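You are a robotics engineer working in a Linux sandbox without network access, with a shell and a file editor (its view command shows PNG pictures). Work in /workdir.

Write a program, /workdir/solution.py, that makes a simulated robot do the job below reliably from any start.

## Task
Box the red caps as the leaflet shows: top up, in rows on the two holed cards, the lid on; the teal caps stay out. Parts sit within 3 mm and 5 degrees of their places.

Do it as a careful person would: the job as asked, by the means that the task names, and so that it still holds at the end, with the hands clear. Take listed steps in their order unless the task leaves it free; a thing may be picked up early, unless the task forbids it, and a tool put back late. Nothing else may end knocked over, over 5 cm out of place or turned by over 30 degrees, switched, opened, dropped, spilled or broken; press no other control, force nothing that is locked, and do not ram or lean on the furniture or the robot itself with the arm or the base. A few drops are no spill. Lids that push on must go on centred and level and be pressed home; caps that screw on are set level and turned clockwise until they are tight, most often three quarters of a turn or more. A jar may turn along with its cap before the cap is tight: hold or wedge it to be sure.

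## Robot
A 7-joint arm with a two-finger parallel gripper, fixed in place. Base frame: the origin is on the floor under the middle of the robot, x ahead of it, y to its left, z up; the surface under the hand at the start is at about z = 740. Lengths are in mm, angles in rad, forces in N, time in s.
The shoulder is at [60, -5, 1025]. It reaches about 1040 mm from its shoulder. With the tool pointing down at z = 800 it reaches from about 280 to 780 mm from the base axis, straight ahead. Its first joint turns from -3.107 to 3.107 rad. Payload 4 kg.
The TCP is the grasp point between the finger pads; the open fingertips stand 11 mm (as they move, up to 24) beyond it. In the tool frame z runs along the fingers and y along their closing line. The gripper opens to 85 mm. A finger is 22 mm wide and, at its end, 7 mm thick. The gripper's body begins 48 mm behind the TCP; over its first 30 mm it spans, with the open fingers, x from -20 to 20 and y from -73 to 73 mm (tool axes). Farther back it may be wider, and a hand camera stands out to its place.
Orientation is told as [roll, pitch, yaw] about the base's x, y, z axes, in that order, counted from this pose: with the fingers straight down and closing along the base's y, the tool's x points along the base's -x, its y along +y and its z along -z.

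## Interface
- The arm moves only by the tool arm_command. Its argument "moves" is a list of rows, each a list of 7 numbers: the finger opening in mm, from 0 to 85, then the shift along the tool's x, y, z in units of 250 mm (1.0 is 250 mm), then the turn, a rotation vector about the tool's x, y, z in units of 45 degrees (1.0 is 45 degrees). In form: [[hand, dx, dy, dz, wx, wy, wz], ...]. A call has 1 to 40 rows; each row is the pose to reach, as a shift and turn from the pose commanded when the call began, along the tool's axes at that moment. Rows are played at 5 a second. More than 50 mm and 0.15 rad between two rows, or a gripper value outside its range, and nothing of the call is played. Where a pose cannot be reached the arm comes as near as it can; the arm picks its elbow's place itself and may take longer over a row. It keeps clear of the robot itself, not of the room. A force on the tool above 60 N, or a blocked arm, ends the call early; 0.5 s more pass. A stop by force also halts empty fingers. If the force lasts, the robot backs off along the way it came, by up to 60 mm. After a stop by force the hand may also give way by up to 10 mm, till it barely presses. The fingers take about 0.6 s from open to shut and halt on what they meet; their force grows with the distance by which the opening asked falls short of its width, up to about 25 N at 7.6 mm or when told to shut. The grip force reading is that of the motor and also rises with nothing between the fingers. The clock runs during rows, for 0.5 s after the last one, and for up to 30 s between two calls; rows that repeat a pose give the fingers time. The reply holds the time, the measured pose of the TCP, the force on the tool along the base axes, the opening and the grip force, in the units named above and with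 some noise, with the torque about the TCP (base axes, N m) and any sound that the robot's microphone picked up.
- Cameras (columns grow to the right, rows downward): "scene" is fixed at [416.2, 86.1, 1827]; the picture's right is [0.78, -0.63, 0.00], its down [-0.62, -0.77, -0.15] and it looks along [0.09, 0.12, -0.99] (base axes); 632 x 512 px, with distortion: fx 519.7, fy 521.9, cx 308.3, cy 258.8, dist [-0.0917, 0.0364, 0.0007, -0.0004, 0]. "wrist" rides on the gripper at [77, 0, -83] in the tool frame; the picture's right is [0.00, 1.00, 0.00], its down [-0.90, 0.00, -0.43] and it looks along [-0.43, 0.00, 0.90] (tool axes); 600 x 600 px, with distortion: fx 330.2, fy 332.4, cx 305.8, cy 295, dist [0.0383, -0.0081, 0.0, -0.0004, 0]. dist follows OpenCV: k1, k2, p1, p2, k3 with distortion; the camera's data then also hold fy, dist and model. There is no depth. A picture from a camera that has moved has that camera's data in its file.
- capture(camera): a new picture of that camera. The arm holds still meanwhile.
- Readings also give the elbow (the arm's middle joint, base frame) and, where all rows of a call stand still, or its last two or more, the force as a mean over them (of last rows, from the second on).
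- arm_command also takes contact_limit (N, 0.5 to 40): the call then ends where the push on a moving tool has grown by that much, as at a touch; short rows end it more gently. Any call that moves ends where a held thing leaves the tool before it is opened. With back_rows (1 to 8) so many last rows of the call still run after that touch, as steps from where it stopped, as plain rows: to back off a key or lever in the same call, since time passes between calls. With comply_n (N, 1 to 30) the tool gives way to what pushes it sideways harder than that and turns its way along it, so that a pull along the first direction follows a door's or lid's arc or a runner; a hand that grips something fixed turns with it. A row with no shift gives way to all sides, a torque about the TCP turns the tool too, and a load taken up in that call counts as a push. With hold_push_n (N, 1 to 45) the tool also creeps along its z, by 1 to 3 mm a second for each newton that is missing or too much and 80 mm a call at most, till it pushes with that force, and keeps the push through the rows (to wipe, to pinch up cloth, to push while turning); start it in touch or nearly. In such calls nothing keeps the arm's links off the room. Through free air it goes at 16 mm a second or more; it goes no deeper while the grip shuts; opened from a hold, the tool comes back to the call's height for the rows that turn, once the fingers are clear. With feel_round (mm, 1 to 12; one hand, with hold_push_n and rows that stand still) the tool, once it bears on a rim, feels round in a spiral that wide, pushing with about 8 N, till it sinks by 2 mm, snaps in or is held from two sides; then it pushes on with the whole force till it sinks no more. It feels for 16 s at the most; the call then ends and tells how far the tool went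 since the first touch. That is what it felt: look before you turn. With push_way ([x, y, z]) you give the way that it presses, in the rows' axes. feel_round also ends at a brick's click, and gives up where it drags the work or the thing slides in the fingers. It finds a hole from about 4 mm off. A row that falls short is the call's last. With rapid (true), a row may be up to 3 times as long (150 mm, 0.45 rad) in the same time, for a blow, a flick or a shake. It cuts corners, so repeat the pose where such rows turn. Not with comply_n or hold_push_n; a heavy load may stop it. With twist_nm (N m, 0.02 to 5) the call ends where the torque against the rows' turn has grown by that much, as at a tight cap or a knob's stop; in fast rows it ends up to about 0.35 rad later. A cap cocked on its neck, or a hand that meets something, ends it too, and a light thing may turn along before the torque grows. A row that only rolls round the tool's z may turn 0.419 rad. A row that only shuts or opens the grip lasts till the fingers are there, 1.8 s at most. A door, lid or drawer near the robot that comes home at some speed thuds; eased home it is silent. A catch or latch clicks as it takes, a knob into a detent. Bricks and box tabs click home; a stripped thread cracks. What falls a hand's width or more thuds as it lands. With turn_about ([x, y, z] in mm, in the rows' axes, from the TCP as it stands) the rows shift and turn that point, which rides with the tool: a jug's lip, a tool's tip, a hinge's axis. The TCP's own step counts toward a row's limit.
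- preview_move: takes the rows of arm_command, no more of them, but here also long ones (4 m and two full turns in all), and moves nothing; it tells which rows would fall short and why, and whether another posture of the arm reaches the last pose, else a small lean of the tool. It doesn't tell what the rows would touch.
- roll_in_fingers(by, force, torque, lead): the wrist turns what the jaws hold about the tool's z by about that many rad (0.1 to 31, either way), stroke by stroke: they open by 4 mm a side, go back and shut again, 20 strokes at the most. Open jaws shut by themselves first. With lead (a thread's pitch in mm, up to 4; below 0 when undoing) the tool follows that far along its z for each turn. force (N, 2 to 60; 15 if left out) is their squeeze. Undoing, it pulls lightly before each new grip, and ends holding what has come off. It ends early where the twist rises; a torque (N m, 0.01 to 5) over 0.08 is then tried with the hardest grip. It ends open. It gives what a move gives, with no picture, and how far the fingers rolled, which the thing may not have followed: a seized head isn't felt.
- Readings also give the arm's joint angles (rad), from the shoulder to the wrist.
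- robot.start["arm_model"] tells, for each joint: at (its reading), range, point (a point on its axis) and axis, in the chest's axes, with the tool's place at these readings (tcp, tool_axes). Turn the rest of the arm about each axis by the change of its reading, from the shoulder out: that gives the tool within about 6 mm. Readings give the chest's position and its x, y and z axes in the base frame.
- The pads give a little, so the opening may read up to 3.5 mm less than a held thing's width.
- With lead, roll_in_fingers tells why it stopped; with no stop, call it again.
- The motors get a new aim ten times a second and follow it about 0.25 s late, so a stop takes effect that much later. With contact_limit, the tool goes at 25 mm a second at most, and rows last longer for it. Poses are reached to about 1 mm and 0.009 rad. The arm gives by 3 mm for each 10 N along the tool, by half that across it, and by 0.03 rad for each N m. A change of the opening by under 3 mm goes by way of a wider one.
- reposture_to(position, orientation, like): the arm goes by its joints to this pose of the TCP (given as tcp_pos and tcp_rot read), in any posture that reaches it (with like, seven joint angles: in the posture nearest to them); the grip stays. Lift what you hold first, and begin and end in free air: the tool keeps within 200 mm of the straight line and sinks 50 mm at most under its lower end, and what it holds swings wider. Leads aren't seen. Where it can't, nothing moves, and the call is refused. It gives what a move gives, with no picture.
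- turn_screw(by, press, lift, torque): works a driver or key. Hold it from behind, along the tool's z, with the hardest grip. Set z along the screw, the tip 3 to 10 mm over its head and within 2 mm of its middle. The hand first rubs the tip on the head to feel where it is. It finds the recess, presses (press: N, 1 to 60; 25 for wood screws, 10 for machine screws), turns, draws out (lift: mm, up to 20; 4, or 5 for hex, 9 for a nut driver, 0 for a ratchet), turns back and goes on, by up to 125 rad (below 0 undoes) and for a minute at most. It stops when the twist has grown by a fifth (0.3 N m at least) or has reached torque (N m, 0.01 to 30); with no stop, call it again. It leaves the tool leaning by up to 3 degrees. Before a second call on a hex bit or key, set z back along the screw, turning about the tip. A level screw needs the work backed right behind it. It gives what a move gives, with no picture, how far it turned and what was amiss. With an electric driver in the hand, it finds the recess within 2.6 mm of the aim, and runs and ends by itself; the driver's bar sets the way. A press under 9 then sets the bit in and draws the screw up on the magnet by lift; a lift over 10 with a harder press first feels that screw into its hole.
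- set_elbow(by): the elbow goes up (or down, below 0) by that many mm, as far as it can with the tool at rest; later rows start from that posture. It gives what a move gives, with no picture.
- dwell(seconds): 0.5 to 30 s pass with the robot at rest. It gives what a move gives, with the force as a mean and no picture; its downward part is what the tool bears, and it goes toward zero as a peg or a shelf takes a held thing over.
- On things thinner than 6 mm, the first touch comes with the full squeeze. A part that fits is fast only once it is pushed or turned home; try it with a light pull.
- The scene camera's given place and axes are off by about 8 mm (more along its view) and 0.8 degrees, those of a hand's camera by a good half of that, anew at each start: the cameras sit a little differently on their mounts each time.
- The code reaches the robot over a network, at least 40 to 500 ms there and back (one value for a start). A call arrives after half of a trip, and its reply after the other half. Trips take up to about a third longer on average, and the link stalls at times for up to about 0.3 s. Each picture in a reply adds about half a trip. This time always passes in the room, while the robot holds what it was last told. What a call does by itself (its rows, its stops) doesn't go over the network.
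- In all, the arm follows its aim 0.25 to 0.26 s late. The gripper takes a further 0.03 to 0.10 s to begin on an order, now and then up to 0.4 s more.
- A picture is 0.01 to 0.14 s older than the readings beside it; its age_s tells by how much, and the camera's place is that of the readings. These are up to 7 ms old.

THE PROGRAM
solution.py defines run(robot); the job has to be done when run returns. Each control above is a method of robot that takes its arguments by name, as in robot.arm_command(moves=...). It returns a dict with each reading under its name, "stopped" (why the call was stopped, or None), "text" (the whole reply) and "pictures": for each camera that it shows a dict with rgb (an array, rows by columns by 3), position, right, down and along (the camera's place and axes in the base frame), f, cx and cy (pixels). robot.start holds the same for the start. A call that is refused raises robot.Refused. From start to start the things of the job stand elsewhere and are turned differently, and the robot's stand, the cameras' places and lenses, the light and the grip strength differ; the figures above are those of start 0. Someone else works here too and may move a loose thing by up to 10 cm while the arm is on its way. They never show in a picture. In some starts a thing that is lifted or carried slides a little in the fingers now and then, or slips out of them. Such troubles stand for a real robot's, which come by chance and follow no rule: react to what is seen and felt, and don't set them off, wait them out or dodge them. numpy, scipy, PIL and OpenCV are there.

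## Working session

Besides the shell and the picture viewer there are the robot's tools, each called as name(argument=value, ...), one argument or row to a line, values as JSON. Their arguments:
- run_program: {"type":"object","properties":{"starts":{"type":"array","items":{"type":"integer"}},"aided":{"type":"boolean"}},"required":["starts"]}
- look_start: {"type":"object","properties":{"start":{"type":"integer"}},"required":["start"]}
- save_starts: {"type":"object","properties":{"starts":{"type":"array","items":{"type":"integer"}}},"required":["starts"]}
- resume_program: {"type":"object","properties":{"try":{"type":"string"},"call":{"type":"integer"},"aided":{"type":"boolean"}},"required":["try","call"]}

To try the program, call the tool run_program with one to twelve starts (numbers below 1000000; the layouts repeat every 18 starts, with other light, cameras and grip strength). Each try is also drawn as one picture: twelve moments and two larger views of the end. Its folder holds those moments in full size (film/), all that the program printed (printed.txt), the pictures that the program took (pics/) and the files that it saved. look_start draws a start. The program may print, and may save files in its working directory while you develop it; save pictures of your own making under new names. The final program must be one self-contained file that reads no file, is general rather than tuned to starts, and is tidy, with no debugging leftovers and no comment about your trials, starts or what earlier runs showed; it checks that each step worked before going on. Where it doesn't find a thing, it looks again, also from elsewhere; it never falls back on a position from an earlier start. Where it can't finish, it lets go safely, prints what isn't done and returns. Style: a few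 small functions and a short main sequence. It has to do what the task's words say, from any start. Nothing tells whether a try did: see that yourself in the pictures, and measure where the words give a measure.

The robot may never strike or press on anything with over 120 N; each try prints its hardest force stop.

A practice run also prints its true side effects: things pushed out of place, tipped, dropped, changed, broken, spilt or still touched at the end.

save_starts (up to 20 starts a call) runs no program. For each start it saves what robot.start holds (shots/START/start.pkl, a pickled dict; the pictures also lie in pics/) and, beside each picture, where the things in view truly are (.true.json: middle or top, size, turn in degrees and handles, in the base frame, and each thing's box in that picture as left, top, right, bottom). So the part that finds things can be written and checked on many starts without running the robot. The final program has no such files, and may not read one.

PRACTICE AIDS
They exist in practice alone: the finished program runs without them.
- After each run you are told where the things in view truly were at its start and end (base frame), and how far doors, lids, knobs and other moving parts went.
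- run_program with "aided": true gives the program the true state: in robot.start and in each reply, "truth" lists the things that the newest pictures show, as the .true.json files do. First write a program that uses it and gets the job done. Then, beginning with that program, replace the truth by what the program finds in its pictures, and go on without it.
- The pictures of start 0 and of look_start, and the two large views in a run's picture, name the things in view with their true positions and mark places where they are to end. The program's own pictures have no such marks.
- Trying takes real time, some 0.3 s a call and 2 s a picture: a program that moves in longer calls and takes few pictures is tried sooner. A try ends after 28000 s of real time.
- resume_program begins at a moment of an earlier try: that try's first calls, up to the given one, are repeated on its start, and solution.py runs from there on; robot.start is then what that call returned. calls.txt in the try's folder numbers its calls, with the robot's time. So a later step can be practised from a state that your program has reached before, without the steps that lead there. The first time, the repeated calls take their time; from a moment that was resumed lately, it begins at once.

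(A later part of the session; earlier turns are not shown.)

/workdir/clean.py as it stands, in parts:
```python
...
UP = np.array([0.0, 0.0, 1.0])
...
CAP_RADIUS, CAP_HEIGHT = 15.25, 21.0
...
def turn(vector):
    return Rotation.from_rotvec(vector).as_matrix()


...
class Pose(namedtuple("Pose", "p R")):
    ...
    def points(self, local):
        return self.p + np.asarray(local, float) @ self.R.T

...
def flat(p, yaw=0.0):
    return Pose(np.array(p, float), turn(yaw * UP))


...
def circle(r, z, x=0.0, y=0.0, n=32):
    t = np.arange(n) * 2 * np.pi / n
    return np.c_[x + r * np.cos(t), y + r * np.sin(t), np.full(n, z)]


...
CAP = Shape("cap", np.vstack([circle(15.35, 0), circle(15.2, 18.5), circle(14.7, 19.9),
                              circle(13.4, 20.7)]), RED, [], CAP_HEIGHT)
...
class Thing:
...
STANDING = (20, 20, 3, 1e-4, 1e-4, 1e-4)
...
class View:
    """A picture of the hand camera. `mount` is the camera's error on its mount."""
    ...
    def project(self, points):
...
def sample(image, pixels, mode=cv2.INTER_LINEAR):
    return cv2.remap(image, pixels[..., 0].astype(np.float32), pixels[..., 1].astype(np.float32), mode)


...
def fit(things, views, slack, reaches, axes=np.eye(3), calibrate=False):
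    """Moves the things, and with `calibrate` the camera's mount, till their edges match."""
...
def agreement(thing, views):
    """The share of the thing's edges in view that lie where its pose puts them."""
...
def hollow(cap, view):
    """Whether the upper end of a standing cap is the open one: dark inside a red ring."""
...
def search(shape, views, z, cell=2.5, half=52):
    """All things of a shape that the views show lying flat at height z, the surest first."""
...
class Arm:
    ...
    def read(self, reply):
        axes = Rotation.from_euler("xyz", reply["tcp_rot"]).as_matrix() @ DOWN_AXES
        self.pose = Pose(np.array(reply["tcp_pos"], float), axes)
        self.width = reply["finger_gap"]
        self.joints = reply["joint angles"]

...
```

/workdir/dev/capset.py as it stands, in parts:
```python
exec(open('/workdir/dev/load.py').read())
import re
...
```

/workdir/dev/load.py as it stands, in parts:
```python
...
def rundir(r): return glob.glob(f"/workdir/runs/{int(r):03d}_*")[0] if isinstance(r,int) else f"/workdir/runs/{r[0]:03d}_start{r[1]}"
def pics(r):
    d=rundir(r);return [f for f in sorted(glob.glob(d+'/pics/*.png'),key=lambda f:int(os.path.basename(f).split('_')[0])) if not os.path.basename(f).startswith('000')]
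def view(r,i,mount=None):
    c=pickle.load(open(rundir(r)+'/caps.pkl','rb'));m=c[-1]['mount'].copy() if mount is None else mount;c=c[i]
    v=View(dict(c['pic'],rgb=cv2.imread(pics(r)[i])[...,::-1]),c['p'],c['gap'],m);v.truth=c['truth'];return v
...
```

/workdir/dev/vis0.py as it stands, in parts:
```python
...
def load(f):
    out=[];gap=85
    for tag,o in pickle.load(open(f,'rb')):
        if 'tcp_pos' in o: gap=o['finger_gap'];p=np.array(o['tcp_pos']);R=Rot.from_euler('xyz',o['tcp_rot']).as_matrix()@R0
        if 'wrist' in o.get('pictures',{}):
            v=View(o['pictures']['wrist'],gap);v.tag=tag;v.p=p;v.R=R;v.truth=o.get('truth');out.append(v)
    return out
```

```bash
cd /workdir && F='  pic \|settle\|refit car\|refit lid\|measure_grip\|set_down True\|misplaced\|done$\|relocate_carton\|^    \(carton\|lid\|card\)\|F \[.*gap \(29\|30\)'; for s in 5 11; do echo "=== $s"; grep -v "$F" runs/010_start$s/dbg.txt | awk '/DROP cap/{f=1} f' | cut -c1-190 | head -75; done
```

```text
=== 5
[133 303s] DROP cap row 13 of 16 at [584.1  96.2 847.6]
[134 309s] fill_card raised Trouble('a cap slipped out of the fingers')
[162 353s] look_again caps 15 + 1 trays 2 teal 2
    cap mid [590.7  71.2 763.4] tilt 0 axis 127 yaw 0
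    true tilted []
[166 376s] TOPS 1 (1.1,-0.1;0.84) card [0.4 0.5 4.7]
[176 392s] refit cap True ag 0.64 [590.4  71.  771.9] r[-179.8   -1.5    0.7]
[176 392s] examine cap mid [590.6  71.  761.4] tilt 178 axis 8 yaw 1
[185 409s] close_on cap at [590.4  71.  771.9] err [-0.5 -0.  -1.3] w 29.5 head -1 lean -25
[185 409s] DROP cap row 14 of 22 at [493.6  86.4 855.5]
[186 416s] put_down raised Trouble('a cap slipped out of the fingers')
[186 416s] fill_card raised Trouble('a cap slipped out of the fingers')
[214 461s] look_again caps 15 + 1 trays 2 teal 2
    cap mid [533.9  76.2 762.9] tilt 9 axis 69 yaw 1
    true tilted []
[218 481s] TOPS 1 (1.0,-0.2;0.82) card [0.4 0.5 4.7]
[228 496s] refit cap True ag 0.81 [534.   77.9 770.5] r[167.6   0.6   5.5]
[228 496s] examine cap mid [534.1  75.7 760.3] tilt 168 axis -87 yaw 6
[236 511s] close_on cap at [534.   77.9 770.5] err [-0.1  0.8  0.2] w 31.0 head -87 lean -25
[239 521s]   STOP stopped in row 8: the force on the tool changed by as much as was aske [399.7, 103.2, 767.3] F [-1.0, 0.8, 1.2] gap 31.0
[240 522s] put_down at [399.6 103.5 767.8] lean 62
[242 529s]   KEY out of reach, approached as far as the arm can row 14 (row 14: joint 4 at its end (1 is at the shoulder); short by 2.0 mm and 0.105 rad)
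[243 536s]   KEY out of reach, approached as far as the arm can row 2 (row 2: joint 4 at its end (1 is at the shoulder); short by 2.0 mm and 0.052 rad)
[245 546s]   REPOSTURE from [-0.2  0.9 -1.6  2.5 -1.7 -1.7  0.6]
[254 559s] examine cap mid [407.1  53.5 753.5] tilt 0 axis 73 yaw 0
[259 571s] refit cap True ag 0.81 [407.   52.4 741.3] r[-0. -0. -0.]
[265 582s] close_on cap at [407.1  51.8 740. ] err [-0.9 -0.1 -0.9] w 30.2 head 89 lean 0
[281 606s] TOPS 1 (1.2,-0.3;0.82) (0.7,0.1;0.35) card [0.7 0.1 4.7]
[281 606s] fill_card raised Trouble('a cap does not stand in its place')
[309 657s] look_again caps 15 + 1 trays 2 teal 2
    cap mid [585.  127.7 760.2] tilt 0 axis -115 yaw 0
    true tilted []
[313 679s] TOPS 1 (1.1,-0.3;0.82) card [0.7 0.1 4.7]
[323 695s] refit cap True ag 0.73 [584.9 128.  768. ] r[-179.5   -0.9    0.4]
[323 695s] examine cap mid [585.1 128.1 757.5] tilt 179 axis 27 yaw 0
[331 714s] close_on cap at [584.9 128.  768. ] err [-0.5 -0.1  0.3] w 30.4 head 104 lean -25
[335 730s] put_down at [399.6 117.2 765.4] lean 62
[337 736s]   KEY out of reach, approached as far as the arm can row 14 (row 14: joint 4 at its end (1 is at the shoulder); short by 2.0 mm and 0.105 rad)
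[338 737s]   KEY out of reach, approached as far as the arm can row 1 (row 1: joint 4 at its end (1 is at the shoulder); short by 2.0 mm and 0.105 rad)
[340 746s]   REPOSTURE from [ 1.9  0.7  1.4  2.5 -0.2  0.1 -0.8]
[349 759s] refit cap True ag 1.00 [405.  106.  755.4] r[-122.1   84.7  161.8]
[349 759s] examine cap mid [407.5  95.8 754.9] tilt 93 axis -76 yaw 162
[356 773s] close_on cap at [405.  106.  755.4] err [0.4 0.3 0.1] w 30.3 head -76 lean -25
[360 784s] put_down at [402.3  92.8 768.1] lean 62
[362 790s]   KEY out of reach, approached as far as the arm can row 14 (row 14: joint 4 at its end (1 is at the shoulder); short by 3.0 mm and 0.14 rad)
[363 791s]   KEY out of reach, approached as far as the arm can row 1 (row 1: joint 4 at its end (1 is at the shoulder); short by 1.0 mm and 0.105 rad)
[365 801s]   REPOSTURE from [ 1.8  0.6  1.4  2.5  0.5  0.2 -1.6]
[368 804s] refit cap True ag 1.00 [405.9  76.7 739.8] r[ 0. -0.  0.]
[371 811s] close_on cap at [405.9  76.8 740. ] err [0.3 0.8 0.2] w 28.8 head 89 lean 0
[383 831s]   STOP stopped in row 7: the force on the tool changed by as much as was aske [584.6, 126.7, 781.9] F [-1.2, -0.3, -0.2] gap 28.8
[387 836s] TOPS 1 (1.1,-0.3;0.74) (0.7,-0.7;0.94) card [0.7 0.2 4.7]
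[391 842s] refit cap True ag 1.00 [635.9 -38.8 743.2] r[0. 0. 0.] true [636.0, -38.0, 754.0] -82.0 tilt 0
[394 848s] close_on cap at [635.9 -38.3 744. ] err [0.2 0.1 0.7] w 30.1 head 89 lean 0
[408 869s] TOPS 1 (1.1,-0.0;0.85) (0.7,-0.4;0.95) (1.1,-0.5;0.95) card [0.7 0.2 4.7]
[412 876s] refit cap True ag 1.00 [401.3 200.1 739.9] r[ 0. -0.  0.] true [401.0, 201.0, 750.0] -164.0 tilt 0
[415 882s] close_on cap at [401.3 200.1 740. ] err [0.1 0.2 0.3] w 29.3 head 89 lean 0
[430 906s] TOPS 1 (1.1,-0.1;0.82) (0.7,-0.4;0.94) (1.2,-0.4;0.97) (0.2,0.2;0.89) card [0.9 0.5 4.7]
[434 912s] refit cap True ag 1.00 [732.2  13.5 739.6] r[ 0. -0. -0.]
[437 919s] close_on cap at [732.2  13.7 740. ] err [-0.5  0.5 -0.1] w 29.7 head 89 lean 0
[452 942s] TOPS 1 (1.1,-0.0;0.85) (0.7,-0.5;0.94) (1.2,-0.4;0.97) (0.2,0.2;0.85) (1.6,0.9;0.89) card [0.7 0.4 4.7]
[456 949s] refit cap True ag 1.00 [628.2 309.  742.6] r[ 0. -0.  0.] true [628.0, 310.0, 754.0] 110.0 tilt 0
[459 956s] close_on cap at [628.2 309.8 744. ] err [0.2 0.4 0.1] w 30.5 head 89 lean 0
[471 975s] TOPS 1 (1.3,0.7;0.81) (0.9,0.2;0.94) (1.4,0.1;0.97) (0.3,0.6;0.89) (1.7,1.7;0.79) (0.7,0.9;0.98) card [0.7 0.4 4.7]
[475 982s] refit cap True ag 1.00 [365.1 282.6 739.8] r[ 0. -0. -0.] true [365.0, 283.0, 750.0] 139.0 tilt 0
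[479 990s] close_on cap at [365.1 282.7 740. ] err [-0.8 -0.9 -0.5] w 30.5 head 89 lean 0
[493 1012s] TOPS 1 (1.2,1.1;0.90) (0.6,0.6;0.98) (1.2,0.6;0.97) (0.1,1.3;0.92) (1.6,2.0;1.00) (0.6,1.2;0.94) (0.4,0.8;0.90) card [0.7 0.5 4.7]
[493 1012s] fill_card raised Trouble('a cap does not stand in its place')
[522 1056s] look_again caps 10 + 6 trays 2 teal 2
    cap mid [532.4 161.8 756.9] tilt 4 axis -12 yaw -1
    true tilted []
[526 1077s] TOPS 1 (1.2,1.2;0.89) (0.7,0.7;0.97) (1.2,0.7;0.97) (0.1,1.3;0.90) (0.7,1.2;0.95) (0.4,0.7;0.94) card [0.7 0.5 4.7]
[536 1093s] examine cap mid [532.5 161.8 756.8] tilt 0 axis -11 yaw 0
[544 1111s] close_on cap at [532.5 161.8 746.3] err [-0.7 -0.1  0.5] w 30.2 head 89 lean 0
[547 1120s] put_down at [403.8 165.8 776.1] lean -0
[551 1126s] refit cap True ag 1.00 [404.1 165.7 739.7] r[ 0. -0.  0.]
=== 11
[156 306s] DROP cap row 7 of 18 at [570.9 325.7 858.7]
[157 310s] fill_card raised Trouble('a cap slipped out of the fingers')
[186 352s] look_again caps 12 + 4 trays 2 teal 2
    cap mid [542.3 428.8 759.6] tilt 90 axis 128 yaw -143 true [543.0, 428.0, 759.0] -144.0 tilt 91
    true tilted [('drained cap', [543.0, 428.0, 759.0], 91)]
[190 376s] TOPS 1 (0.0,-0.2;0.71) (-0.4,0.4;0.76) (-0.1,-0.1;0.90) (0.4,0.1;0.89) card [-0.5  0.1  4.6]
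[200 392s] examine cap mid [542.1 428.8 757.3] tilt 86 axis 126 yaw 79 true [543.0, 428.0, 759.0] -144.0 tilt 91
[209 413s] close_on cap at [548.4 420.4 756.5] err [ 0.4 -1.2  0.3] w 31.0 head 126 lean -25
[212 423s]   STOP stopped in row 10: the force on the tool changed by as much as was ask [373.0, 253.2, 766.1] F [-0.2, 0.1, 0.4] gap 31.0
[213 424s] put_down at [373.  253.2 766.3] lean 61
[217 432s] refit cap False ag 0.69 [362.1 266.2 739.9] r[0. 0. 0.] true [363.0, 265.0, 750.0] -172.0 tilt 180
[227 447s] examine cap mid [362.7 265.  753.9] tilt 0 axis 162 yaw -0 true [363.0, 265.0, 750.0] -172.0 tilt 180
[232 458s] refit cap False ag 0.73 [362.7 265.  743.4] r[0. 0. 0.] true [363.0, 265.0, 750.0] -172.0 tilt 180
[235 463s] close_on cap at [362.7 265.  743.4] err [0.  1.2 1.1] w 30.6 head 100 lean 0
[238 472s] put_down at [359.2 268.8 780. ] lean 0
[242 478s] refit cap False ag 0.66 [359.7 268.1 739.9] r[0. 0. 0.] true [360.0, 268.0, 750.0] -140.0 tilt 180
[252 493s] examine cap mid [360.1 268.4 753.9] tilt 0 axis 70 yaw -0 true [360.0, 268.0, 750.0] -140.0 tilt 180
[257 504s] refit cap False ag 0.74 [360.1 268.4 743.4] r[0. 0. 0.] true [360.0, 268.0, 750.0] -140.0 tilt 180
[261 511s] close_on cap at [360.1 268.4 743.4] err [-0.8  0.6  0.5] w 30.9 head 100 lean 0
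[261 511s] DROP cap row 14 of 17 at [359.  267.3 796. ]
[262 517s] put_down raised Trouble('a cap slipped out of the fingers')
[262 517s] fill_card raised Trouble('a cap slipped out of the fingers')
[291 560s] look_again caps 12 + 4 trays 2 teal 2
    true tilted [('drained cap', [341.0, 237.0, 750.0], 180)]
[295 581s] TOPS 1 (-0.0,-0.1;0.71) (-0.4,0.4;0.85) (-0.1,-0.0;0.92) (0.4,0.2;0.84) card [-0.5  0.1  4.6]
[299 587s] refit cap True ag 0.82 [340.9 236.6 742.4] r[-0. -0. -0.] true [341.0, 237.0, 750.0] -115.0 tilt 180
[309 602s] examine cap mid [340.9 236.9 753.6] tilt 0 axis -112 yaw 0 true [341.0, 237.0, 750.0] -115.0 tilt 180
[314 613s] refit cap False ag 0.69 [340.9 236.9 743.1] r[0. 0. 0.] true [341.0, 237.0, 750.0] -115.0 tilt 180
[318 620s] close_on cap at [340.9 236.9 743.1] err [ 1.4  1.5 -1.1] w 29.1 head 100 lean 0
[321 628s] put_down at [361.1 237.8 777.5] lean -0
[325 634s] refit cap False ag 0.67 [360.6 235.8 739.9] r[0. 0. 0.] true [362.0, 237.0, 750.0] -88.0 tilt 180
[335 649s] examine cap mid [362.1 236.8 753.7] tilt 0 axis 169 yaw -0 true [362.0, 237.0, 750.0] -88.0 tilt 180
[340 660s] refit cap False ag 0.69 [362.1 236.8 743.2] r[0. 0. 0.] true [362.0, 237.0, 750.0] -88.0 tilt 180
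[344 667s] close_on cap at [362.1 236.8 743.2] err [ 0.2 -0.3 -0.9] w 30.7 head 100 lean 0
[347 675s] put_down at [361.1 237.3 777.6] lean -0
[351 681s] refit cap False ag 0.63 [360.8 237.6 739.9] r[0. 0. 0.] true [361.0, 237.0, 750.0] -58.0 tilt 180
[361 696s] examine cap mid [361.3 237.4 753.6] tilt 0 axis 116 yaw -0 true [361.0, 237.0, 750.0] -58.0 tilt 180
[366 707s] refit cap False ag 0.64 [361.3 237.4 743.1] r[0. 0. 0.] true [361.0, 237.0, 750.0] -58.0 tilt 180
[370 714s] close_on cap at [361.3 237.4 743.1] err [ 0.1 -0.3 -0.8] w 30.7 head 100 lean 0
[370 714s] DROP cap row 13 of 16 at [360.2 237.  794.7]
[371 720s] put_down raised Trouble('a cap slipped out of the fingers')
[371 720s] fill_card raised Trouble('a cap slipped out of the fingers')
[400 767s] look_again caps 12 + 4 trays 2 teal 2
    true tilted [('drained cap', [354.0, 220.0, 750.0], 180)]
[404 784s] TOPS 1 (0.0,-0.1;0.84) (-0.4,0.4;0.84) (-0.2,-0.0;0.92) (0.3,0.2;0.90) card [-0.5  0.1  4.6]
[408 791s] refit cap False ag 0.77 [353.5 220.4 742.8] r[0. 0. 0.] true [354.0, 220.0, 750.0] -28.0 tilt 180
[418 806s] examine cap mid [354.1 219.9 753.7] tilt 0 axis 102 yaw 0 true [354.0, 220.0, 750.0] -28.0 tilt 180
[423 817s] refit cap False ag 0.64 [354.1 219.9 743.2] r[0. 0. 0.] true [354.0, 220.0, 750.0] -28.0 tilt 180
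[427 824s] close_on cap at [354.1 219.9 743.2] err [-0.7  0.5  1.3] w 31.0 head 100 lean 0
[429 830s]   STOP stopped in row 7: the force on the tool changed by as much as was aske [357.1, 222.9, 780.1] F [0.7, -0.7, 0.7] gap 31.0
[430 832s] put_down at [357.8 221.9 780. ] lean -0
[434 838s] refit cap False ag 0.70 [358.  222.8 739.9] r[0. 0. 0.] true [354.0, 220.0, 750.0] -28.0 tilt 180
[444 853s] examine cap mid [357.5 222.5 753.8] tilt 0 axis -80 yaw -0 true [354.0, 220.0, 750.0] -28.0 tilt 180
[449 864s] refit cap False ag 0.67 [357.5 222.5 743.3] r[0. 0. 0.] true [354.0, 220.0, 750.0] -28.0 tilt 180
[453 871s] close_on cap at [357.5 222.5 743.3] err [ 0.9  0.2 -1.3] w 30.0 head 100 lean 0
[456 879s] put_down at [361.9 221.9 777.2] lean 0
[460 886s] refit cap False ag 0.66 [360.9 222.2 739.9] r[0. 0. 0.] true [362.0, 223.0, 750.0] 24.0 tilt 180
[470 900s] examine cap mid [361.5 222.8 753.6] tilt 0 axis 131 yaw 0 true [362.0, 223.0, 750.0] 24.0 tilt 180
[475 912s] refit cap False ag 0.71 [361.5 222.8 743.1] r[0. 0. 0.] true [362.0, 223.0, 750.0] 24.0 tilt 180
[478 918s] close_on cap at [361.5 222.8 743.1] err [-0.3 -1.6  0.3] w 29.7 head 100 lean 0
[481 926s] put_down at [360.8 220.5 778.9] lean 0
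[485 932s] refit cap False ag 0.64 [360.3 222.2 739.9] r[0. 0. 0.] true [360.0, 222.0, 750.0] 52.0 tilt 180
[495 947s] examine cap mid [359.8 221.6 753.6] tilt 0 axis -85 yaw 0 true [360.0, 222.0, 750.0] 52.0 tilt 180
[500 958s] refit cap False ag 0.68 [359.8 221.6 743.1] r[0. 0. 0.] true [360.0, 222.0, 750.0] 52.0 tilt 180
[504 965s] close_on cap at [359.8 221.6 743.1] err [0.7 0.3 0.3] w 30.7 head 100 lean 0
[507 973s] put_down at [360.  221.6 778.4] lean -0
[511 979s] refit cap False ag 0.63 [359.2 221.8 739.9] r[0. 0. 0.] true [360.0, 222.0, 750.0] 98.0 tilt 180
[521 994s] examine cap mid [360.2 222.1 753.5] tilt 0 axis 170 yaw 0 true [360.0, 222.0, 750.0] 98.0 tilt 180
[526 1005s] refit cap False ag 0.69 [360.2 222.1 743. ] r[0. 0. 0.] true [360.0, 222.0, 750.0] 98.0 tilt 180
[529 1011s] close_on cap at [360.2 222.1 743. ] err [ 0.4 -0.1  0.8] w 29.6 head 100 lean 0
[532 1019s] put_down at [360.3 221.4 779.3] lean 0
[536 1025s] refit cap False ag 0.71 [360.5 220.2 739.9] r[0. 0. 0.] true [361.0, 221.0, 750.0] 126.0 tilt 180
[546 1040s] examine cap mid [360.8 220.8 753.5] tilt 0 axis 47 yaw -0 true [361.0, 221.0, 750.0] 126.0 tilt 180
[551 1051s] refit cap False ag 0.73 [360.8 220.8 743. ] r[0. 0. 0.] true [361.0, 221.0, 750.0] 126.0 tilt 180
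[555 1058s] close_on cap at [360.8 220.8 743. ] err [0.  1.4 0. ] w 30.3 head 100 lean 0
```

```bash
cd /workdir && grep -n -B3 "left the tool" runs/010_start*/dbg.txt | grep -v "settle\|  pic" | cut -c1-230; for s in 1 7 15; do echo == $s;  grep -n "raised\|DROP\|put_down\|examine\|search_fallen\|true tilted \[(" runs/010_start$s/dbg.txt | cut -c1-170 | head -48; done
```

```text
runs/010_start1/dbg.txt-525-[736 1338s] refit lid True ag 0.99 [711.8  76.1 777.2] r[22.6  6.9 87.8]
runs/010_start1/dbg.txt-527-[740 1345s] close_on lid at [711.8  76.1 777.2] err [ 0.1 -0.2  0.4] w 4.0 head -2 lean -1
runs/010_start1/dbg.txt:528:[741 1347s]   STOP stopped in row 7: the held thing left the tool; the commanded pose is  [711.8, 78.3, 907.3] F [0.0, -0.1, -0.5] gap 0.0
--
runs/010_start11/dbg.txt-714-[1337 2495s] refit cap False ag 0.69 [360.2 220.5 743.1] r[0. 0. 0.] true [360.0, 220.0, 750.0] 79.0 tilt 180
runs/010_start11/dbg.txt-716-[1341 2502s] close_on cap at [360.2 220.5 743.1] err [-0.1 -1.   0.8] w 30.9 head 100 lean 0
runs/010_start11/dbg.txt:717:[1342 2507s]   STOP stopped in row 15: the held thing left the tool; the commanded pose is [359.5, 222.5, 827.0] F [-0.7, -0.6, 0.2] gap 0.1
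--
runs/010_start11/dbg.txt-1235-[2347 4361s] refit cap False ag 0.71 [359.  223.2 743.1] r[0. 0. 0.] true [360.0, 222.0, 750.0] -162.0 tilt 180
runs/010_start11/dbg.txt-1237-[2351 4368s] close_on cap at [359.  223.2 743.1] err [ 0.8  1.3 -0.5] w 30.7 head 100 lean 0
runs/010_start11/dbg.txt:1238:[2352 4372s]   STOP stopped in row 16: the held thing left the tool; the commanded pose is [359.6, 225.1, 793.9] F [0.2, -0.4, 0.4] gap 0.1
--
runs/010_start11/dbg.txt-1345-[2556 4750s] refit cap False ag 0.71 [361.2 221.1 743.5] r[0. 0. 0.] true [361.0, 221.0, 750.0] 17.0 tilt 180
runs/010_start11/dbg.txt-1347-[2560 4757s] close_on cap at [361.2 221.1 743.5] err [-0.3 -0.2  0.9] w 31.0 head 100 lean 0
runs/010_start11/dbg.txt:1348:[2561 4761s]   STOP stopped in row 15: the held thing left the tool; the commanded pose is [360.2, 223.7, 834.6] F [-0.4, 1.3, -0.8] gap 0.0
--
runs/010_start11/dbg.txt-1781-[3407 6334s] refit cap False ag 0.74 [360.3 222.3 743.3] r[0. 0. 0.] true [360.0, 222.0, 750.0] 61.0 tilt 180
runs/010_start11/dbg.txt-1783-[3410 6340s] close_on cap at [360.3 222.3 743.3] err [-0.2  0.2 -0.2] w 29.9 head 100 lean 0
runs/010_start11/dbg.txt:1784:[3411 6344s]   STOP stopped in row 14: the held thing left the tool; the commanded pose is [359.6, 222.6, 848.4] F [0.6, -0.7, 0.8] gap 0.1
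--
runs/010_start3/dbg.txt-222-[335 593s] refit card True ag 0.88 [774.8 254.8 740.4] r[-0.  0. 91.] true [775.0, 255.0, 752.0] -89.0 tilt 0
runs/010_start3/dbg.txt-224-[339 600s] close_on card at [774.8 254.8 740.4] err [-0.8  0.5 -1.4] w 4.0 head 1 lean 12
runs/010_start3/dbg.txt:225:[340 602s]   STOP stopped in row 7: the held thing left the tool; the commanded pose is  [759.6, 242.8, 855.8] F [1.2, 1.1, -0.7] gap 0.0
--
runs/010_start7/dbg.txt-413-[596 1149s] refit cap True ag 1.00 [406.7 489.8 739.2] r[ 0. -0. -0.] true [407.0, 490.0, 750.0] 87.0 tilt 0
runs/010_start7/dbg.txt-415-[599 1155s] close_on cap at [406.7 490.1 739.9] err [-0.2 -0.3  0.3] w 29.0 head 86 lean 0
runs/010_start7/dbg.txt:416:[600 1159s]   STOP stopped in row 15: the held thing left the tool; the commanded pose is [524.2, 236.0, 858.2] F [1.2, -2.0, -1.0] gap 0.3
== 1
26:[40 118s] DROP card row 14 of 19 at [564.   59.5 858.9]
27:[41 124s] lay_card raised Trouble('a card slipped out of the fingers')
45:[69 167s] search_fallen 0.72 card mid [585.8  59.8 780.5] tilt 35 axis 3 yaw 93 true [590.0, 60.0, 787.0] -86.0 tilt 35
54:    true tilted [('holed card', [590.0, 60.0, 787.0], 35)]
59:[73 206s] lay_card raised Refused('it found no way there; nothing moved')
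81:    true tilted [('holed card', [590.0, 60.0, 787.0], 35)]
134:[172 365s] DROP cap row 13 of 14 at [651.4  44.6 847.9]
135:[173 370s] fill_card raised Trouble('a cap slipped out of the fingers')
164:[216 445s] examine cap mid [651.2  44.  757.1] tilt 0 axis 4 yaw -0 true [651.0, 44.0, 757.0] -146.0 tilt 0
168:[223 456s] DROP cap row 11 of 19 at [474.7  21.5 858.7]
169:[224 462s] put_down raised Trouble('a cap slipped out of the fingers')
170:[224 462s] fill_card raised Trouble('a cap slipped out of the fingers')
190:    true tilted [('drained cap', [361.0, 57.0, 750.0], 180)]
261:[352 670s] examine cap mid [361.5  56.8 751. ] tilt 179 axis 66 yaw -1 true [361.0, 57.0, 750.0] -10.0 tilt 180
266:[365 698s] put_down at [394.6  35.5 765.1] lean 62
270:[375 713s] examine cap mid [386.7  57.1 754.8] tilt 91 axis 102 yaw 5 true [387.0, 57.0, 755.0] 12.0 tilt 91
275:[387 740s] put_down at [394.6  46.7 766.3] lean 62
357:[494 905s] DROP cap row 11 of 20 at [592.5 -33.5 859.1]
358:[495 910s] fill_card raised Trouble('a cap slipped out of the fingers')
377:    true tilted [('drained cap', [581.0, -56.0, 760.0], 27)]
385:[538 979s] examine cap mid [580.9 -56.4 759.9] tilt 25 axis -91 yaw 14 true [581.0, -56.0, 760.0] 160.0 tilt 27
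390:[551 1011s] put_down at [451.  -72.7 775.7] lean 1
456:[641 1153s] put_down at [452.2 391.9 776.5] lean 10
477:[677 1211s] put_down at [454.6 387.1 774.5] lean 22
498:[703 1253s] DROP lid row 8 of 16 at [640.4  66.5 871.6]
499:[704 1257s] close_lid raised Trouble('a lid slipped out of the fingers')
517:[732 1301s] search_fallen 0.86 lid mid [715.5  77.4 786.3] tilt 24 axis 14 yaw 88
529:[741 1347s] close_lid raised Trouble('a lid slipped out of the fingers')
547:[769 1398s] search_fallen 0.81 lid mid [716.   82.6 785.8] tilt 23 axis 15 yaw 90
== 7
26:[40 118s] DROP card row 6 of 19 at [695.8 346.6 858.1]
27:[41 122s] lay_card raised Trouble('a card slipped out of the fingers')
45:[69 162s] search_fallen 0.89 card mid [720.5 360.4 761.1] tilt 11 axis 39 yaw 89 true [722.0, 362.0, 769.0] -91.0 tilt 11
54:    true tilted [('holed card', [722.0, 362.0, 769.0], 11)]
136:[174 369s] DROP cap row 13 of 16 at [548.6 181.  847.5]
137:[175 374s] fill_card raised Trouble('a cap slipped out of the fingers')
158:    true tilted [('drained cap', [546.0, 134.0, 757.0], 180)]
167:[217 451s] examine cap mid [546.  133.9 759.7] tilt 180 axis -144 yaw -0 true [546.0, 134.0, 757.0] 74.0 tilt 180
172:[230 484s] put_down at [408.9 169.4 765.3] lean 62
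177:[241 507s] examine cap mid [421.4 146.6 754.7] tilt 90 axis -65 yaw 25 true [421.0, 147.0, 755.0] 22.0 tilt 91
182:[252 531s] put_down at [413.8 159.9 766.8] lean 62
203:[282 585s] DROP cap row 11 of 16 at [548.7 180.9 858.6]
204:[283 590s] fill_card raised Trouble('a cap slipped out of the fingers')
225:    true tilted [('drained cap', [539.0, 131.0, 763.0], 107)]
233:[326 672s] examine cap mid [539.1 130.7 762.4] tilt 108 axis 67 yaw -107 true [539.0, 131.0, 763.0] -162.0 tilt 107
239:[338 702s] put_down at [413.6 160.6 770.2] lean 62
366:[522 1006s] DROP cap row 12 of 22 at [506.9 430.9 857.5]
367:[523 1012s] put_down raised Trouble('a cap slipped out of the fingers')
368:[523 1012s] fill_card raised Trouble('a cap slipped out of the fingers')
411:[592 1142s] put_down at [409.  488.6 775.3] lean 10
417:[600 1159s] fill_card raised Trouble('a cap slipped out of the fingers')
436:    true tilted [('drained cap', [346.0, 354.0, 755.0], 91)]
444:[643 1234s] examine cap mid [346.6 354.9 754.2] tilt 88 axis 61 yaw -10 true [346.0, 354.0, 755.0] -29.0 tilt 91
449:[656 1263s] put_down at [371.1 363.6 765.9] lean 62
455:[671 1288s] examine cap mid [358.5 373.9 753.6] tilt 0 axis -138 yaw -0 true [358.0, 374.0, 750.0] 51.0 tilt 180
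461:[683 1313s] put_down at [359.9 368.8 779. ] lean 0
467:[697 1336s] examine cap mid [359.3 370.1 753.7] tilt 0 axis -41 yaw -0 true [359.0, 370.0, 750.0] 105.0 tilt 180
473:[708 1360s] put_down at [359.9 370.4 778.3] lean -0
479:[722 1383s] examine cap mid [360.8 370.1 753.6] tilt 0 axis 56 yaw -0 true [361.0, 370.0, 750.0] 160.0 tilt 180
485:[733 1408s] put_down at [360.4 370.4 778.5] lean -0
491:[747 1431s] examine cap mid [360.7 370.4 753.7] tilt 0 axis -142 yaw -0 true [361.0, 370.0, 750.0] -146.0 tilt 180
497:[758 1456s] put_down at [360.2 370.6 779.4] lean 0
503:[772 1480s] examine cap mid [360.3 370.4 753.6] tilt 0 axis -101 yaw -0 true [361.0, 370.0, 750.0] -146.0 tilt 180
509:[783 1505s] put_down at [360.7 368.8 778.9] lean -0
515:[797 1528s] examine cap mid [360.2 369.3 753.4] tilt 0 axis -165 yaw -0 true [360.0, 369.0, 750.0] -38.0 tilt 180
521:[808 1552s] put_down at [361.1 371.1 779.4] lean 0
527:[822 1575s] examine cap mid [361.3 370.9 753.7] tilt 0 axis -84 yaw -0 true [360.0, 369.0, 750.0] -38.0 tilt 180
533:[833 1601s] put_down at [359.6 368.7 778.6] lean 0
534:[833 1601s] fill_card raised Trouble('no cap could be stood upright')
552:    true tilted [('drained cap', [359.0, 369.0, 750.0], 180)]
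563:[880 1685s] examine cap mid [359.3 369.  750.9] tilt 180 axis 19 yaw -8 true [359.0, 369.0, 750.0] 71.0 tilt 180
568:[892 1713s] put_down at [382.1 352.8 764.3] lean 62
572:[902 1730s] examine cap mid [364.6 367.6 754.5] tilt 91 axis 141 yaw -116 true [365.0, 368.0, 755.0] 54.0 tilt 91
577:[914 1758s] put_down at [372.6 359.  766.8] lean 62
598:[946 1815s] put_down at [407.7 487.3 775.5] lean 10
619:[976 1870s] put_down at [411.5 485.8 774. ] lean 22
640:[1004 1918s] DROP lid row 4 of 17 at [738.7 190.3 869.8]
642:[1005 1922s] close_lid raised Trouble('a lid slipped out of the fingers')
== 15
119:[190 363s] DROP cap row 2 of 20 at [537.6 229.9 859.1]
120:[191 366s] fill_card raised Trouble('a cap slipped out of the fingers')
195:[297 546s] DROP card row 8 of 22 at [704.8 -87.6 858.9]
196:[298 551s] lay_card raised Trouble('a card slipped out of the fingers')
214:[326 592s] search_fallen 0.97 card mid [725.2 -92.2 760.7] tilt 10 axis -29 yaw 105 true [727.0, -93.0, 769.0] -75.0 tilt 10
221:    true tilted [('holed card', [727.0, -93.0, 769.0], 10)]
290:[432 804s] put_down at [630.5 154.6 775.6] lean 10
295:[440 820s] DROP cap row 5 of 17 at [597.5 157.8 859. ]
296:[441 824s] fill_card raised Trouble('a cap slipped out of the fingers')
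315:    true tilted [('drained cap', [589.0, 113.0, 755.0], 91)]
323:[482 901s] examine cap mid [589.7 114.2 754.8] tilt 90 axis 68 yaw -21 true [589.0, 113.0, 755.0] 157.0 tilt 91
328:[496 932s] put_down at [631.2 112.6 766.9] lean 62
334:[511 960s] examine cap mid [627.9 128.6 753.4] tilt 0 axis -89 yaw -0
340:[522 985s] put_down at [631.1 130.6 779.2] lean 0
346:[537 1014s] examine cap mid [631.3 130.5 753.4] tilt 0 axis -18 yaw -0 true [631.0, 131.0, 750.0] -51.0 tilt 180
352:[549 1039s] put_down at [628.8 128.8 777.9] lean -0
358:[564 1068s] examine cap mid [628.8 129.4 753.5] tilt 0 axis -99 yaw -0 true [631.0, 131.0, 750.0] -51.0 tilt 180
363:[571 1081s] DROP cap row 6 of 22 at [628.8 129.6 858.5]
364:[572 1085s] put_down raised Trouble('a cap slipped out of the fingers')
365:[572 1085s] fill_card raised Trouble('a cap slipped out of the fingers')
383:    true tilted [('drained cap', [628.0, 130.0, 750.0], 180)]
393:[617 1174s] examine cap mid [628.1 129.8 753.5] tilt 0 axis 107 yaw -0 true [628.0, 130.0, 750.0] 64.0 tilt 180
399:[629 1199s] put_down at [631.1 132.1 778. ] lean 0
415:[661 1249s] fill_card raised Trouble('a cap does not stand in its place')
434:    true tilted [('drained cap', [402.0, 154.0, 780.0], 180)]
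443:[702 1324s] examine cap mid [402.3 154.  780.5] tilt 178 axis 88 yaw 2 true [402.0, 154.0, 780.0] 179.0 tilt 180
448:[713 1351s] put_down at [424.5 320.4 765.5] lean 62
452:[723 1368s] examine cap mid [407.1 336.  754.8] tilt 91 axis 135 yaw -125 true [407.0, 336.0, 755.0] 42.0 tilt 91
457:[735 1396s] put_down at [402.5 328.3 768.7] lean 62
493:[795 1503s] put_down at [451.3 444.  776.7] lean 10
514:[834 1575s] put_down at [453.9 443.9 774.8] lean 14
536:[872 1644s] put_down at [454.2 440.9 773.7] lean 18
552:[894 1682s] fill_card raised Trouble('a cap does not stand in its place')
579:[935 1759s] examine cap mid [389.6 103.6 780.3] tilt 0 axis -40 yaw -0 true [390.0, 104.0, 780.0] -14.0 tilt 0
584:[946 1785s] put_down at [388.3 -20.9 774.5] lean -0
606:[981 1840s] DROP lid row 8 of 21 at [662.2 101.1 870.3]
607:[982 1845s] close_lid raised Trouble('a lid slipped out of the fingers')
```

```bash
cd /workdir && cat dev/mont.py; cat > dev/invset.py <<'EOF'
exec(open('/workdir/dev/load.py').read())
import re
# collect (run,start, picture numbers, pose) for every examine, with truth
out=[]
for s in [0,1,2,3,4,5,7,8,9,10,11,15]:
    lines=open(f'runs/010_start{s}/dbg.txt').read().split('\n'); pn=[]
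    for i,l in enumerate(lines):
        m=re.search(r'  pic (\d+)',l)
        if m: pn.append(int(m.group(1)))
        m=re.search(r'examine cap mid \[(.*?)\] tilt (\d+) axis (-?\d+)(.*)',l)
        if m:
            t=re.search(r'true \[(.*?)\] \S+ tilt (\d+)',m.group(4))
            out.append(dict(s=s,pics=pn[-3:],mid=np.array(m.group(1).split(),float),tilt=int(m.group(2)),axis=int(m.group(3)),true=int(t.group(2)) if t else None))
pickle.dump(out,open('v/exam.pkl','wb'))
from collections import Counter
print(Counter((o['s'],round(o['tilt']/90),None if o['true'] is None else round(o['true']/90)) for o in out))
ims=[];seen=Counter()
for o in out:
    k=(o['s'],round(o['tilt']/90),o['true'] and round(o['true']/90))
    if o['true'] is None or abs(o['true']-90)<45 or seen[k]: continue
    seen[k]+=1
    v=view((10,o['s']),o['pics'][1]); u=v.project(o['mid']).astype(int)
    im=cv2.resize(v.rgb[max(u[1]-45,0):u[1]+45,max(u[0]-45,0):u[0]+45,::-1].astype(np.uint8),(225,225),interpolation=cv2.INTER_CUBIC)
    cv2.putText(im,f"s{o['s']} est{o['tilt']} true{o['true']}",(3,15),0,0.5,(255,255,255),1); ims.append(im)
while len(ims)%6: ims.append(ims[0]*0)
cv2.imwrite('v/inv.png',np.vstack([np.hstack(ims[i:i+6]) for i in range(0,len(ims),6)]))
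EOF
python3 dev/invset.py
```

```text
import sys,cv2,numpy as np
def mont(ims,out,cols=3,s=1.0):
    ims=[cv2.imread(i) if isinstance(i,str) else i for i in ims]
    ims=[cv2.resize(i,None,fx=s,fy=s,interpolation=cv2.INTER_CUBIC if s>1 else cv2.INTER_AREA) for i in ims]
    H=max(i.shape[0] for i in ims);W=max(i.shape[1] for i in ims)
    ims=[cv2.copyMakeBorder(i,0,H-i.shape[0],0,W-i.shape[1],0) for i in ims]
    while len(ims)%cols: ims.append(ims[0]*0)
    cv2.imwrite(out,np.vstack([np.hstack(ims[k:k+cols]) for k in range(0,len(ims),cols)]))
if __name__=='__main__': mont(sys.argv[4:],sys.argv[1],int(sys.argv[2]),float(sys.argv[3]))
Counter({(11, 0, 2): 104, (8, 1, 1): 15, (4, 1, 1): 13, (2, 2, 2): 11, (7, 0, 2): 7, (2, 0, 2): 5, (7, 1, 1): 4, (5, 2, None): 3, (15, 0, 2): 3, (1, 0, 0): 2, (3, 0, None): 2, (5, 0, None): 2, (7, 2, 2): 2, (9, 2, None): 2, (9, 1, None): 2, (15, 1, 1): 2, (1, 2, 2): 1, (1, 1, 1): 1, (3, 0, 0): 1, (3, 2, 0): 1, (3, 1, None): 1, (4, 2, 2): 1, (4, 0, 0): 1, (5, 1, None): 1, (9, 2, 2): 1, (9, 1, 1): 1, (10, 0, 0): 1, (10, 1, 1): 1, (11, 1, 1): 1, (11, 0, 0): 1, (15, 0, None): 1, (15, 2, 2): 1, (15, 0, 0): 1})
```

View /workdir/v/inv.png

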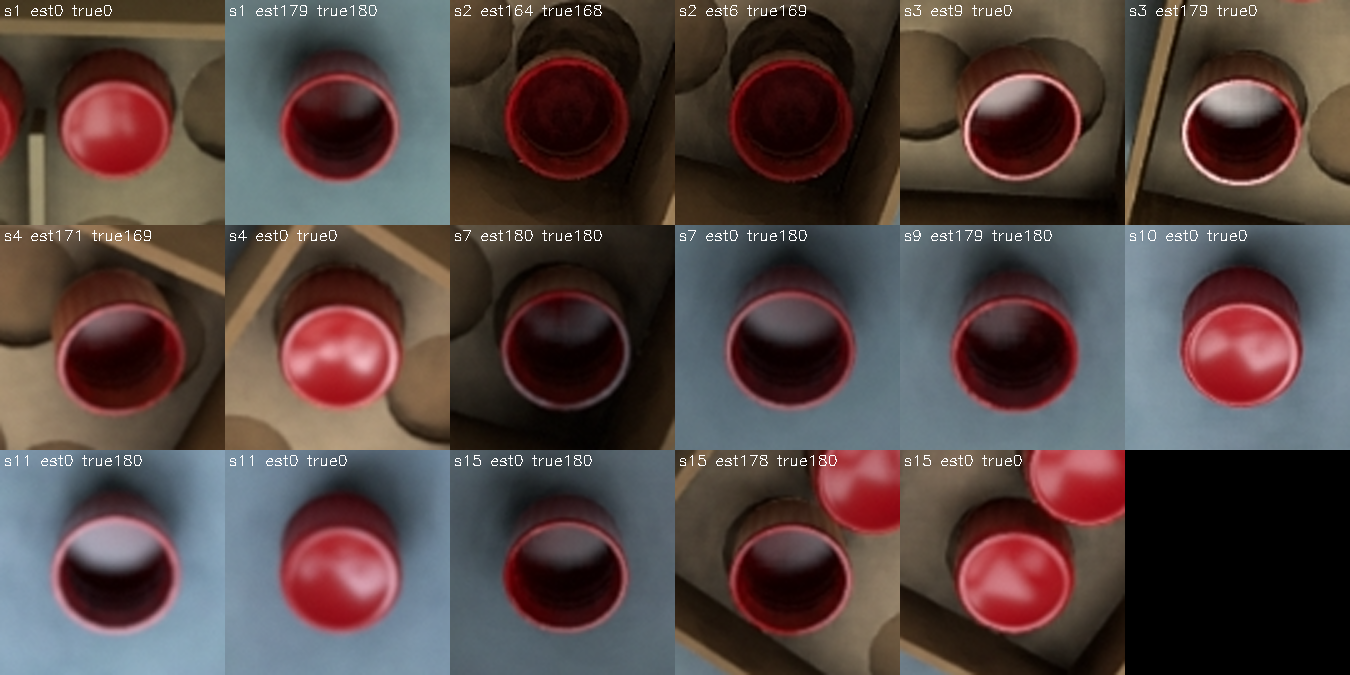

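```bash
cd /workdir && cat > dev/holset.py <<'EOF'
exec(open('/workdir/dev/load.py').read())
import re
rows=[]
def feats(cap,v):
    end = cap.pose @ flat([0, 0, CAP_HEIGHT * (cap.pose.R[2, 2] > 0)])
    S=lambda im,radii: sample(im, v.project(end.points([circle(r, 0) for r in radii])))
    R=v.rgb[...,0].copy(); red=R-v.rgb[...,1]
    inner=S(R,(5,8,11)); ringR=S(R,np.arange(12,17,0.5)).max(0); ringr=S(red,np.arange(12,17,0.5)).max(0)
    return [hollow(cap,v), np.percentile(inner,25)/np.median(ringr), np.percentile(inner,25)/np.median(ringR), np.percentile(inner,25)/np.percentile(S(R,(5,8,11,14)),90),np.percentile(inner,25)]
cache={}
def V(r,s,i):
    if (r,s) not in cache: cache.clear(); cache[r,s]=(pickle.load(open(rundir((r,s))+'/caps.pkl','rb')),pics((r,s)))
    c,p=cache[r,s]; return View(dict(c[i]['pic'],rgb=cv2.imread(p[i])[...,::-1]),c[i]['p'],c[i]['gap'],c[-1]['mount'])
for r,ss in ((10,[0,1,2,3,4,5,7,8,9,10,11,15]),(9,[6,10,11,12,13,14,16,17])):
  for s in ss:
    pn=[];n=0
    for l in open(f'runs/{r:03d}_start{s}/dbg.txt'):
        m=re.search(r'  pic (\d+)',l)
        if m: pn.append(int(m.group(1)))
        m=re.search(r'refit cap \w+ ag (\S+) \[(.*?)\] r\[ *-?0\. +-?0\. +-?0\.\] true \[(.*?)\] \S+ tilt (0|180)$',l.strip())
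        if m and n<45:
            n+=1; v=V(r,s,pn[-1]); cap=Thing(CAP,flat(np.array(m.group(2).split(),float))); fit([cap],[v],STANDING,(12,6,3,2))
            rows.append((r,s,pn[-1],'hover',int(m.group(4)),agreement(cap,[v]),*feats(cap,v)))
n11=0
for o in pickle.load(open('v/exam.pkl','rb')):
    if abs(o['tilt']-90)<50: continue
    if o['s']==11:
        n11+=1
        if n11>12: continue
    for i in o['pics']:
        v=V(10,o['s'],i); R=turn(np.radians(o['axis'])*UP)@turn([0,np.radians(o['tilt']),0]); cap=Thing(CAP,Pose(o['mid']-10.5*R[:,2],R))
        rows.append((10,o['s'],i,'exam',-1 if o['true'] is None else o['true'],0,*feats(cap,v)))
pickle.dump(rows,open('v/hol.pkl','wb'))
for kind in ('hover','exam'):
  for name,sel in (('up',lambda t:0<=t<45),('inv',lambda t:t>135),('?',lambda t:t<0)):
    a=np.array([x[5:] for x in rows if x[3]==kind and sel(x[4])],float)
    if len(a): print(kind,name,len(a),'old',a[:,1].mean().round(2)); print(np.percentile(a[:,[0,2,3,4,5]],[0,2,10,50,90,98,100],axis=0).T)
print([ (x[:5],round(x[7],2)) for x in rows if (0<=x[4]<45 and x[7]<1.0) or (x[4]>135 and x[7]>0.7)])
print([ (x[1],x[2],round(x[7],2)) for x in rows if x[4]<0])
EOF
python3 dev/holset.py
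```

```text
hover up 276 old 0.0
[[  0.84   0.94   0.99   1.     1.     1.     1.  ]
 [  1.09   1.12   1.16   1.31   1.44   1.59   1.68]
 [  0.75   0.76   0.8    0.88   0.94   0.96   0.97]
 [  0.78   0.79   0.81   0.84   0.88   0.92   0.94]
 [111.26 117.03 128.03 155.21 192.2  208.56 217.57]]
hover inv 64 old 0.84
[[ 0.56  0.57  0.6   0.68  0.77  0.85  0.89]
 [ 0.24  0.24  0.25  0.34  0.37  0.38  0.38]
 [ 0.16  0.16  0.17  0.23  0.25  0.26  0.27]
 [ 0.16  0.17  0.18  0.25  0.26  0.29  0.3 ]
 [17.11 18.12 20.05 33.94 37.76 39.28 40.09]]
exam up 21 old 0.19
[[  0.     0.     0.     0.     0.     0.     0.  ]
 [  0.34   0.36   0.39   1.19   1.47   1.56   1.57]
 [  0.12   0.13   0.17   0.89   0.96   0.98   0.98]
 [  0.14   0.16   0.19   0.81   0.92   0.93   0.93]
 [ 24.65  25.63  29.27 154.27 178.05 185.91 186.95]]
exam inv 132 old 0.51
[[ 0.    0.    0.    0.    0.    0.    0.  ]
 [ 0.28  0.28  0.33  0.41  0.57  0.63  0.66]
 [ 0.13  0.14  0.16  0.28  0.37  0.39  0.41]
 [ 0.15  0.16  0.18  0.31  0.42  0.45  0.47]
 [15.31 17.77 22.41 31.18 47.12 54.98 57.3 ]]
exam ? 30 old 0.57
[[  0.     0.     0.     0.     0.     0.     0.  ]
 [  0.25   0.26   0.29   0.43   0.6    1.36   1.44]
 [  0.15   0.15   0.16   0.2    0.46   0.95   0.95]
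 [  0.18   0.18   0.19   0.23   0.5    0.84   0.9 ]
 [ 20.97  21.54  23.82  30.23  67.24 134.21 136.67]]
[((10, 3, 94, 'exam', 0), np.float32(0.34)), ((10, 3, 95, 'exam', 0), np.float32(0.51)), ((10, 3, 96, 'exam', 0), np.float32(0.53)), ((10, 3, 132, 'exam', 0), np.float32(0.37)), ((10, 3, 133, 'exam', 0), np.float32(0.47)), ((10, 3, 134, 'exam', 0), np.float32(0.39))]
[(3, 99, np.float32(0.44)), (3, 100, np.float32(0.46)), (3, 101, np.float32(0.54)), (3, 104, np.float32(0.42)), (3, 105, np.float32(0.45)), (3, 106, np.float32(0.54)), (5, 37, np.float32(0.35)), (5, 38, np.float32(0.43)), (5, 39, np.float32(0.46)), (5, 51, np.float32(0.26)), (5, 52, np.float32(0.25)), (5, 53, np.float32(0.47)), (5, 55, np.float32(0.45)), (5, 56, np.float32(0.41)), (5, 57, np.float32(0.42)), (5, 71, np.float32(0.34)), (5, 72, np.float32(0.36)), (5, 73, np.float32(0.43)), (5, 107, np.float32(1.31)), (5, 108, np.float32(1.44)), (5, 109, np.float32(1.14)), (9, 27, np.float32(0.36)), (9, 28, np.float32(0.35)), (9, 29, np.float32(0.45)), (9, 108, np.float32(0.27)), (9, 109, np.float32(0.29)), (9, 110, np.float32(0.32)), (15, 87, np.float32(0.31)), (15, 88, np.float32(0.42)), (15, 89, np.float32(0.47))]
```

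```bash
cd /workdir && awk '/^\[459 /{f=1} /^\[493 /{c++} f&&c<4' runs/010_start5/dbg.txt | cut -c1-190; grep -n "measure_grip\|does not sit" runs/010_start5/dbg.txt | tail -8 | cut -c1-150; grep -B4 -m1 "does not sit" runs/010_start5/dbg.txt | cut -c1-150
```

```text
[459 956s] close_on cap at [628.2 309.8 744. ] err [0.2 0.4 0.1] w 30.5 head 89 lean 0
[462 961s]   pic 92 [533.4  97.8 847. ] q [ 0.   0.7 -0.3  1.7  0.2  0.9  1.1]
[462 961s] refit carton True ag 1.00 [558.5 106.6 739.5] r[  0.   -0.  -91.3] true [558.0, 107.0, 767.0] -91.0 tilt 0
[462 961s] refit card True ag 0.88 [558.8 105.9 744.3] r[  0.    0.2 -91.1] true [559.0, 106.0, 756.0] -91.0 tilt 0
[462 961s] measure_grip cap ag 1.00 [-0.4 -0.  35.6] r[-179.8   -0.2   88.6]
[465 965s]   settle 0.6 1 [0.6 1.  0.1][-4 -3 -1] > [ 0.3 -0.1  0.6][-4 -3 -1]
[466 968s]   settle 0.6 0 [-0.5 -0.   0.5][-4 -3 -1] > [-0.5 -0.   0.5][-4 -3 -1]
[467 970s]   STOP stopped in row 6: the force on the tool changed by as much as was aske [533.2, 127.8, 781.9] F [-0.3, 0.6, 1.6] gap 30.5
[467 970s] set_down True err [-0.   0.5 -0.4] cap
[471 975s]   pic 93 [556.7  69.4 879. ] q [-0.1  0.6 -0.3  1.5  0.2  1.   1.2]
[471 975s] refit carton True ag 1.00 [557.1 107.2 739.5] r[  0.   -0.  -91.1] true [557.0, 107.0, 767.0] -91.0 tilt 0
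[471 975s] TOPS 1 (1.3,0.7;0.81) (0.9,0.2;0.94) (1.4,0.1;0.97) (0.3,0.6;0.89) (1.7,1.7;0.79) (0.7,0.9;0.98) card [0.7 0.4 4.7]
[475 982s]   pic 94 [365.9 280.9 826.3] q [ 0.5  0.6 -0.3  1.9  0.2  0.7  0.6]
[475 982s] refit cap True ag 1.00 [365.1 282.6 739.8] r[ 0. -0. -0.] true [365.0, 283.0, 750.0] 139.0 tilt 0
[477 986s]   settle 1.0 1 [ 0.1 -0.6  1.1][3 5 5] > [ 0.2 -0.5  0.3][ 0 -2 -4]
[479 990s] close_on cap at [365.1 282.7 740. ] err [-0.8 -0.9 -0.5] w 30.5 head 89 lean 0
[482 995s]   pic 95 [530.6  86.5 847.3] q [-0.   0.6 -0.3  1.7  0.2  0.9  1.2]
[482 995s] refit carton True ag 0.99 [557.  107.1 739.6] r[  0.   -0.  -91.1] true [557.0, 107.0, 767.0] -91.0 tilt 0
[482 995s] refit card True ag 0.79 [557.5 106.4 744.3] r[  0.    0.2 -90.8] true [558.0, 106.0, 756.0] -91.0 tilt 0
[482 995s] measure_grip cap ag 1.00 [ 1.2  0.  35. ] r[-180.    -0.1   88.7]
[486 1001s]   settle 0.6 2 [-0.5 -0.7  0.3][2 2 0] > [0.1 0.5 0.9][2 2 0]
[488 1005s]   settle 0.6 1 [0.5 0.7 0.1][2 2 0] > [0.1 0.  0.2][2 2 0]
[489 1007s]   STOP stopped in row 6: the force on the tool changed by as much as was aske [530.9, 85.4, 781.3] F [-0.3, 0.4, 0.7] gap 30.5
[489 1007s] set_down True err [-0.2  0.3 -0.4] cap
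[493 1012s]   pic 96 [554.   72.6 878.4] q [-0.1  0.6 -0.3  1.6  0.2  1.   1.2]
[493 1012s] refit carton True ag 1.00 [555.8 106.9 739.5] r[  0.   -0.  -91.4] true [556.0, 107.0, 767.0] -91.0 tilt 0
[493 1012s] TOPS 1 (1.2,1.1;0.90) (0.6,0.6;0.98) (1.2,0.6;0.97) (0.1,1.3;0.92) (1.6,2.0;1.00) (0.6,1.2;0.94) (0.4,0.8;0.90) card [0.7 0.5 4.7]
647:[926 1900s] measure_grip raised Trouble('a cap does not sit right in the fingers')
648:[926 1900s] fill_card raised Trouble('a cap does not sit right in the fingers')
682:[972 1993s] measure_grip raised Trouble('a cap does not sit right in the fingers')
683:[972 1993s] fill_card raised Trouble('a cap does not sit right in the fingers')
717:[1018 2088s] measure_grip raised Trouble('a cap does not sit right in the fingers')
718:[1018 2088s] fill_card raised Trouble('a cap does not sit right in the fingers')
752:[1065 2191s] measure_grip raised Trouble('a cap does not sit right in the fingers')
753:[1065 2191s] fill_card raised Trouble('a cap does not sit right in the fingers')
[554 1132s] close_on cap at [404.1 165.8 740. ] err [-0.7 -0.5 -0.6] w 30.4 head 89 lean 0
[557 1137s]   pic 112 [530.8  96.4 847. ] q [-0.1  0.7 -0.5  1.7  0.4  0.9  1. ]
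[557 1137s] refit carton True ag 0.99 [555.8 106.9 739.6] r[  0.   -0.  -91.4] true [556.0, 107.0, 767.0] -91.0 tilt 0
[557 1137s] refit card True ag 0.83 [556.6 106.  744.3] r[  0.    0.2 -91.2] true [557.0, 106.0, 755.0] -91.0 tilt 0
[557 1137s] measure_grip raised Trouble('a cap does not sit right in the fingers')
```

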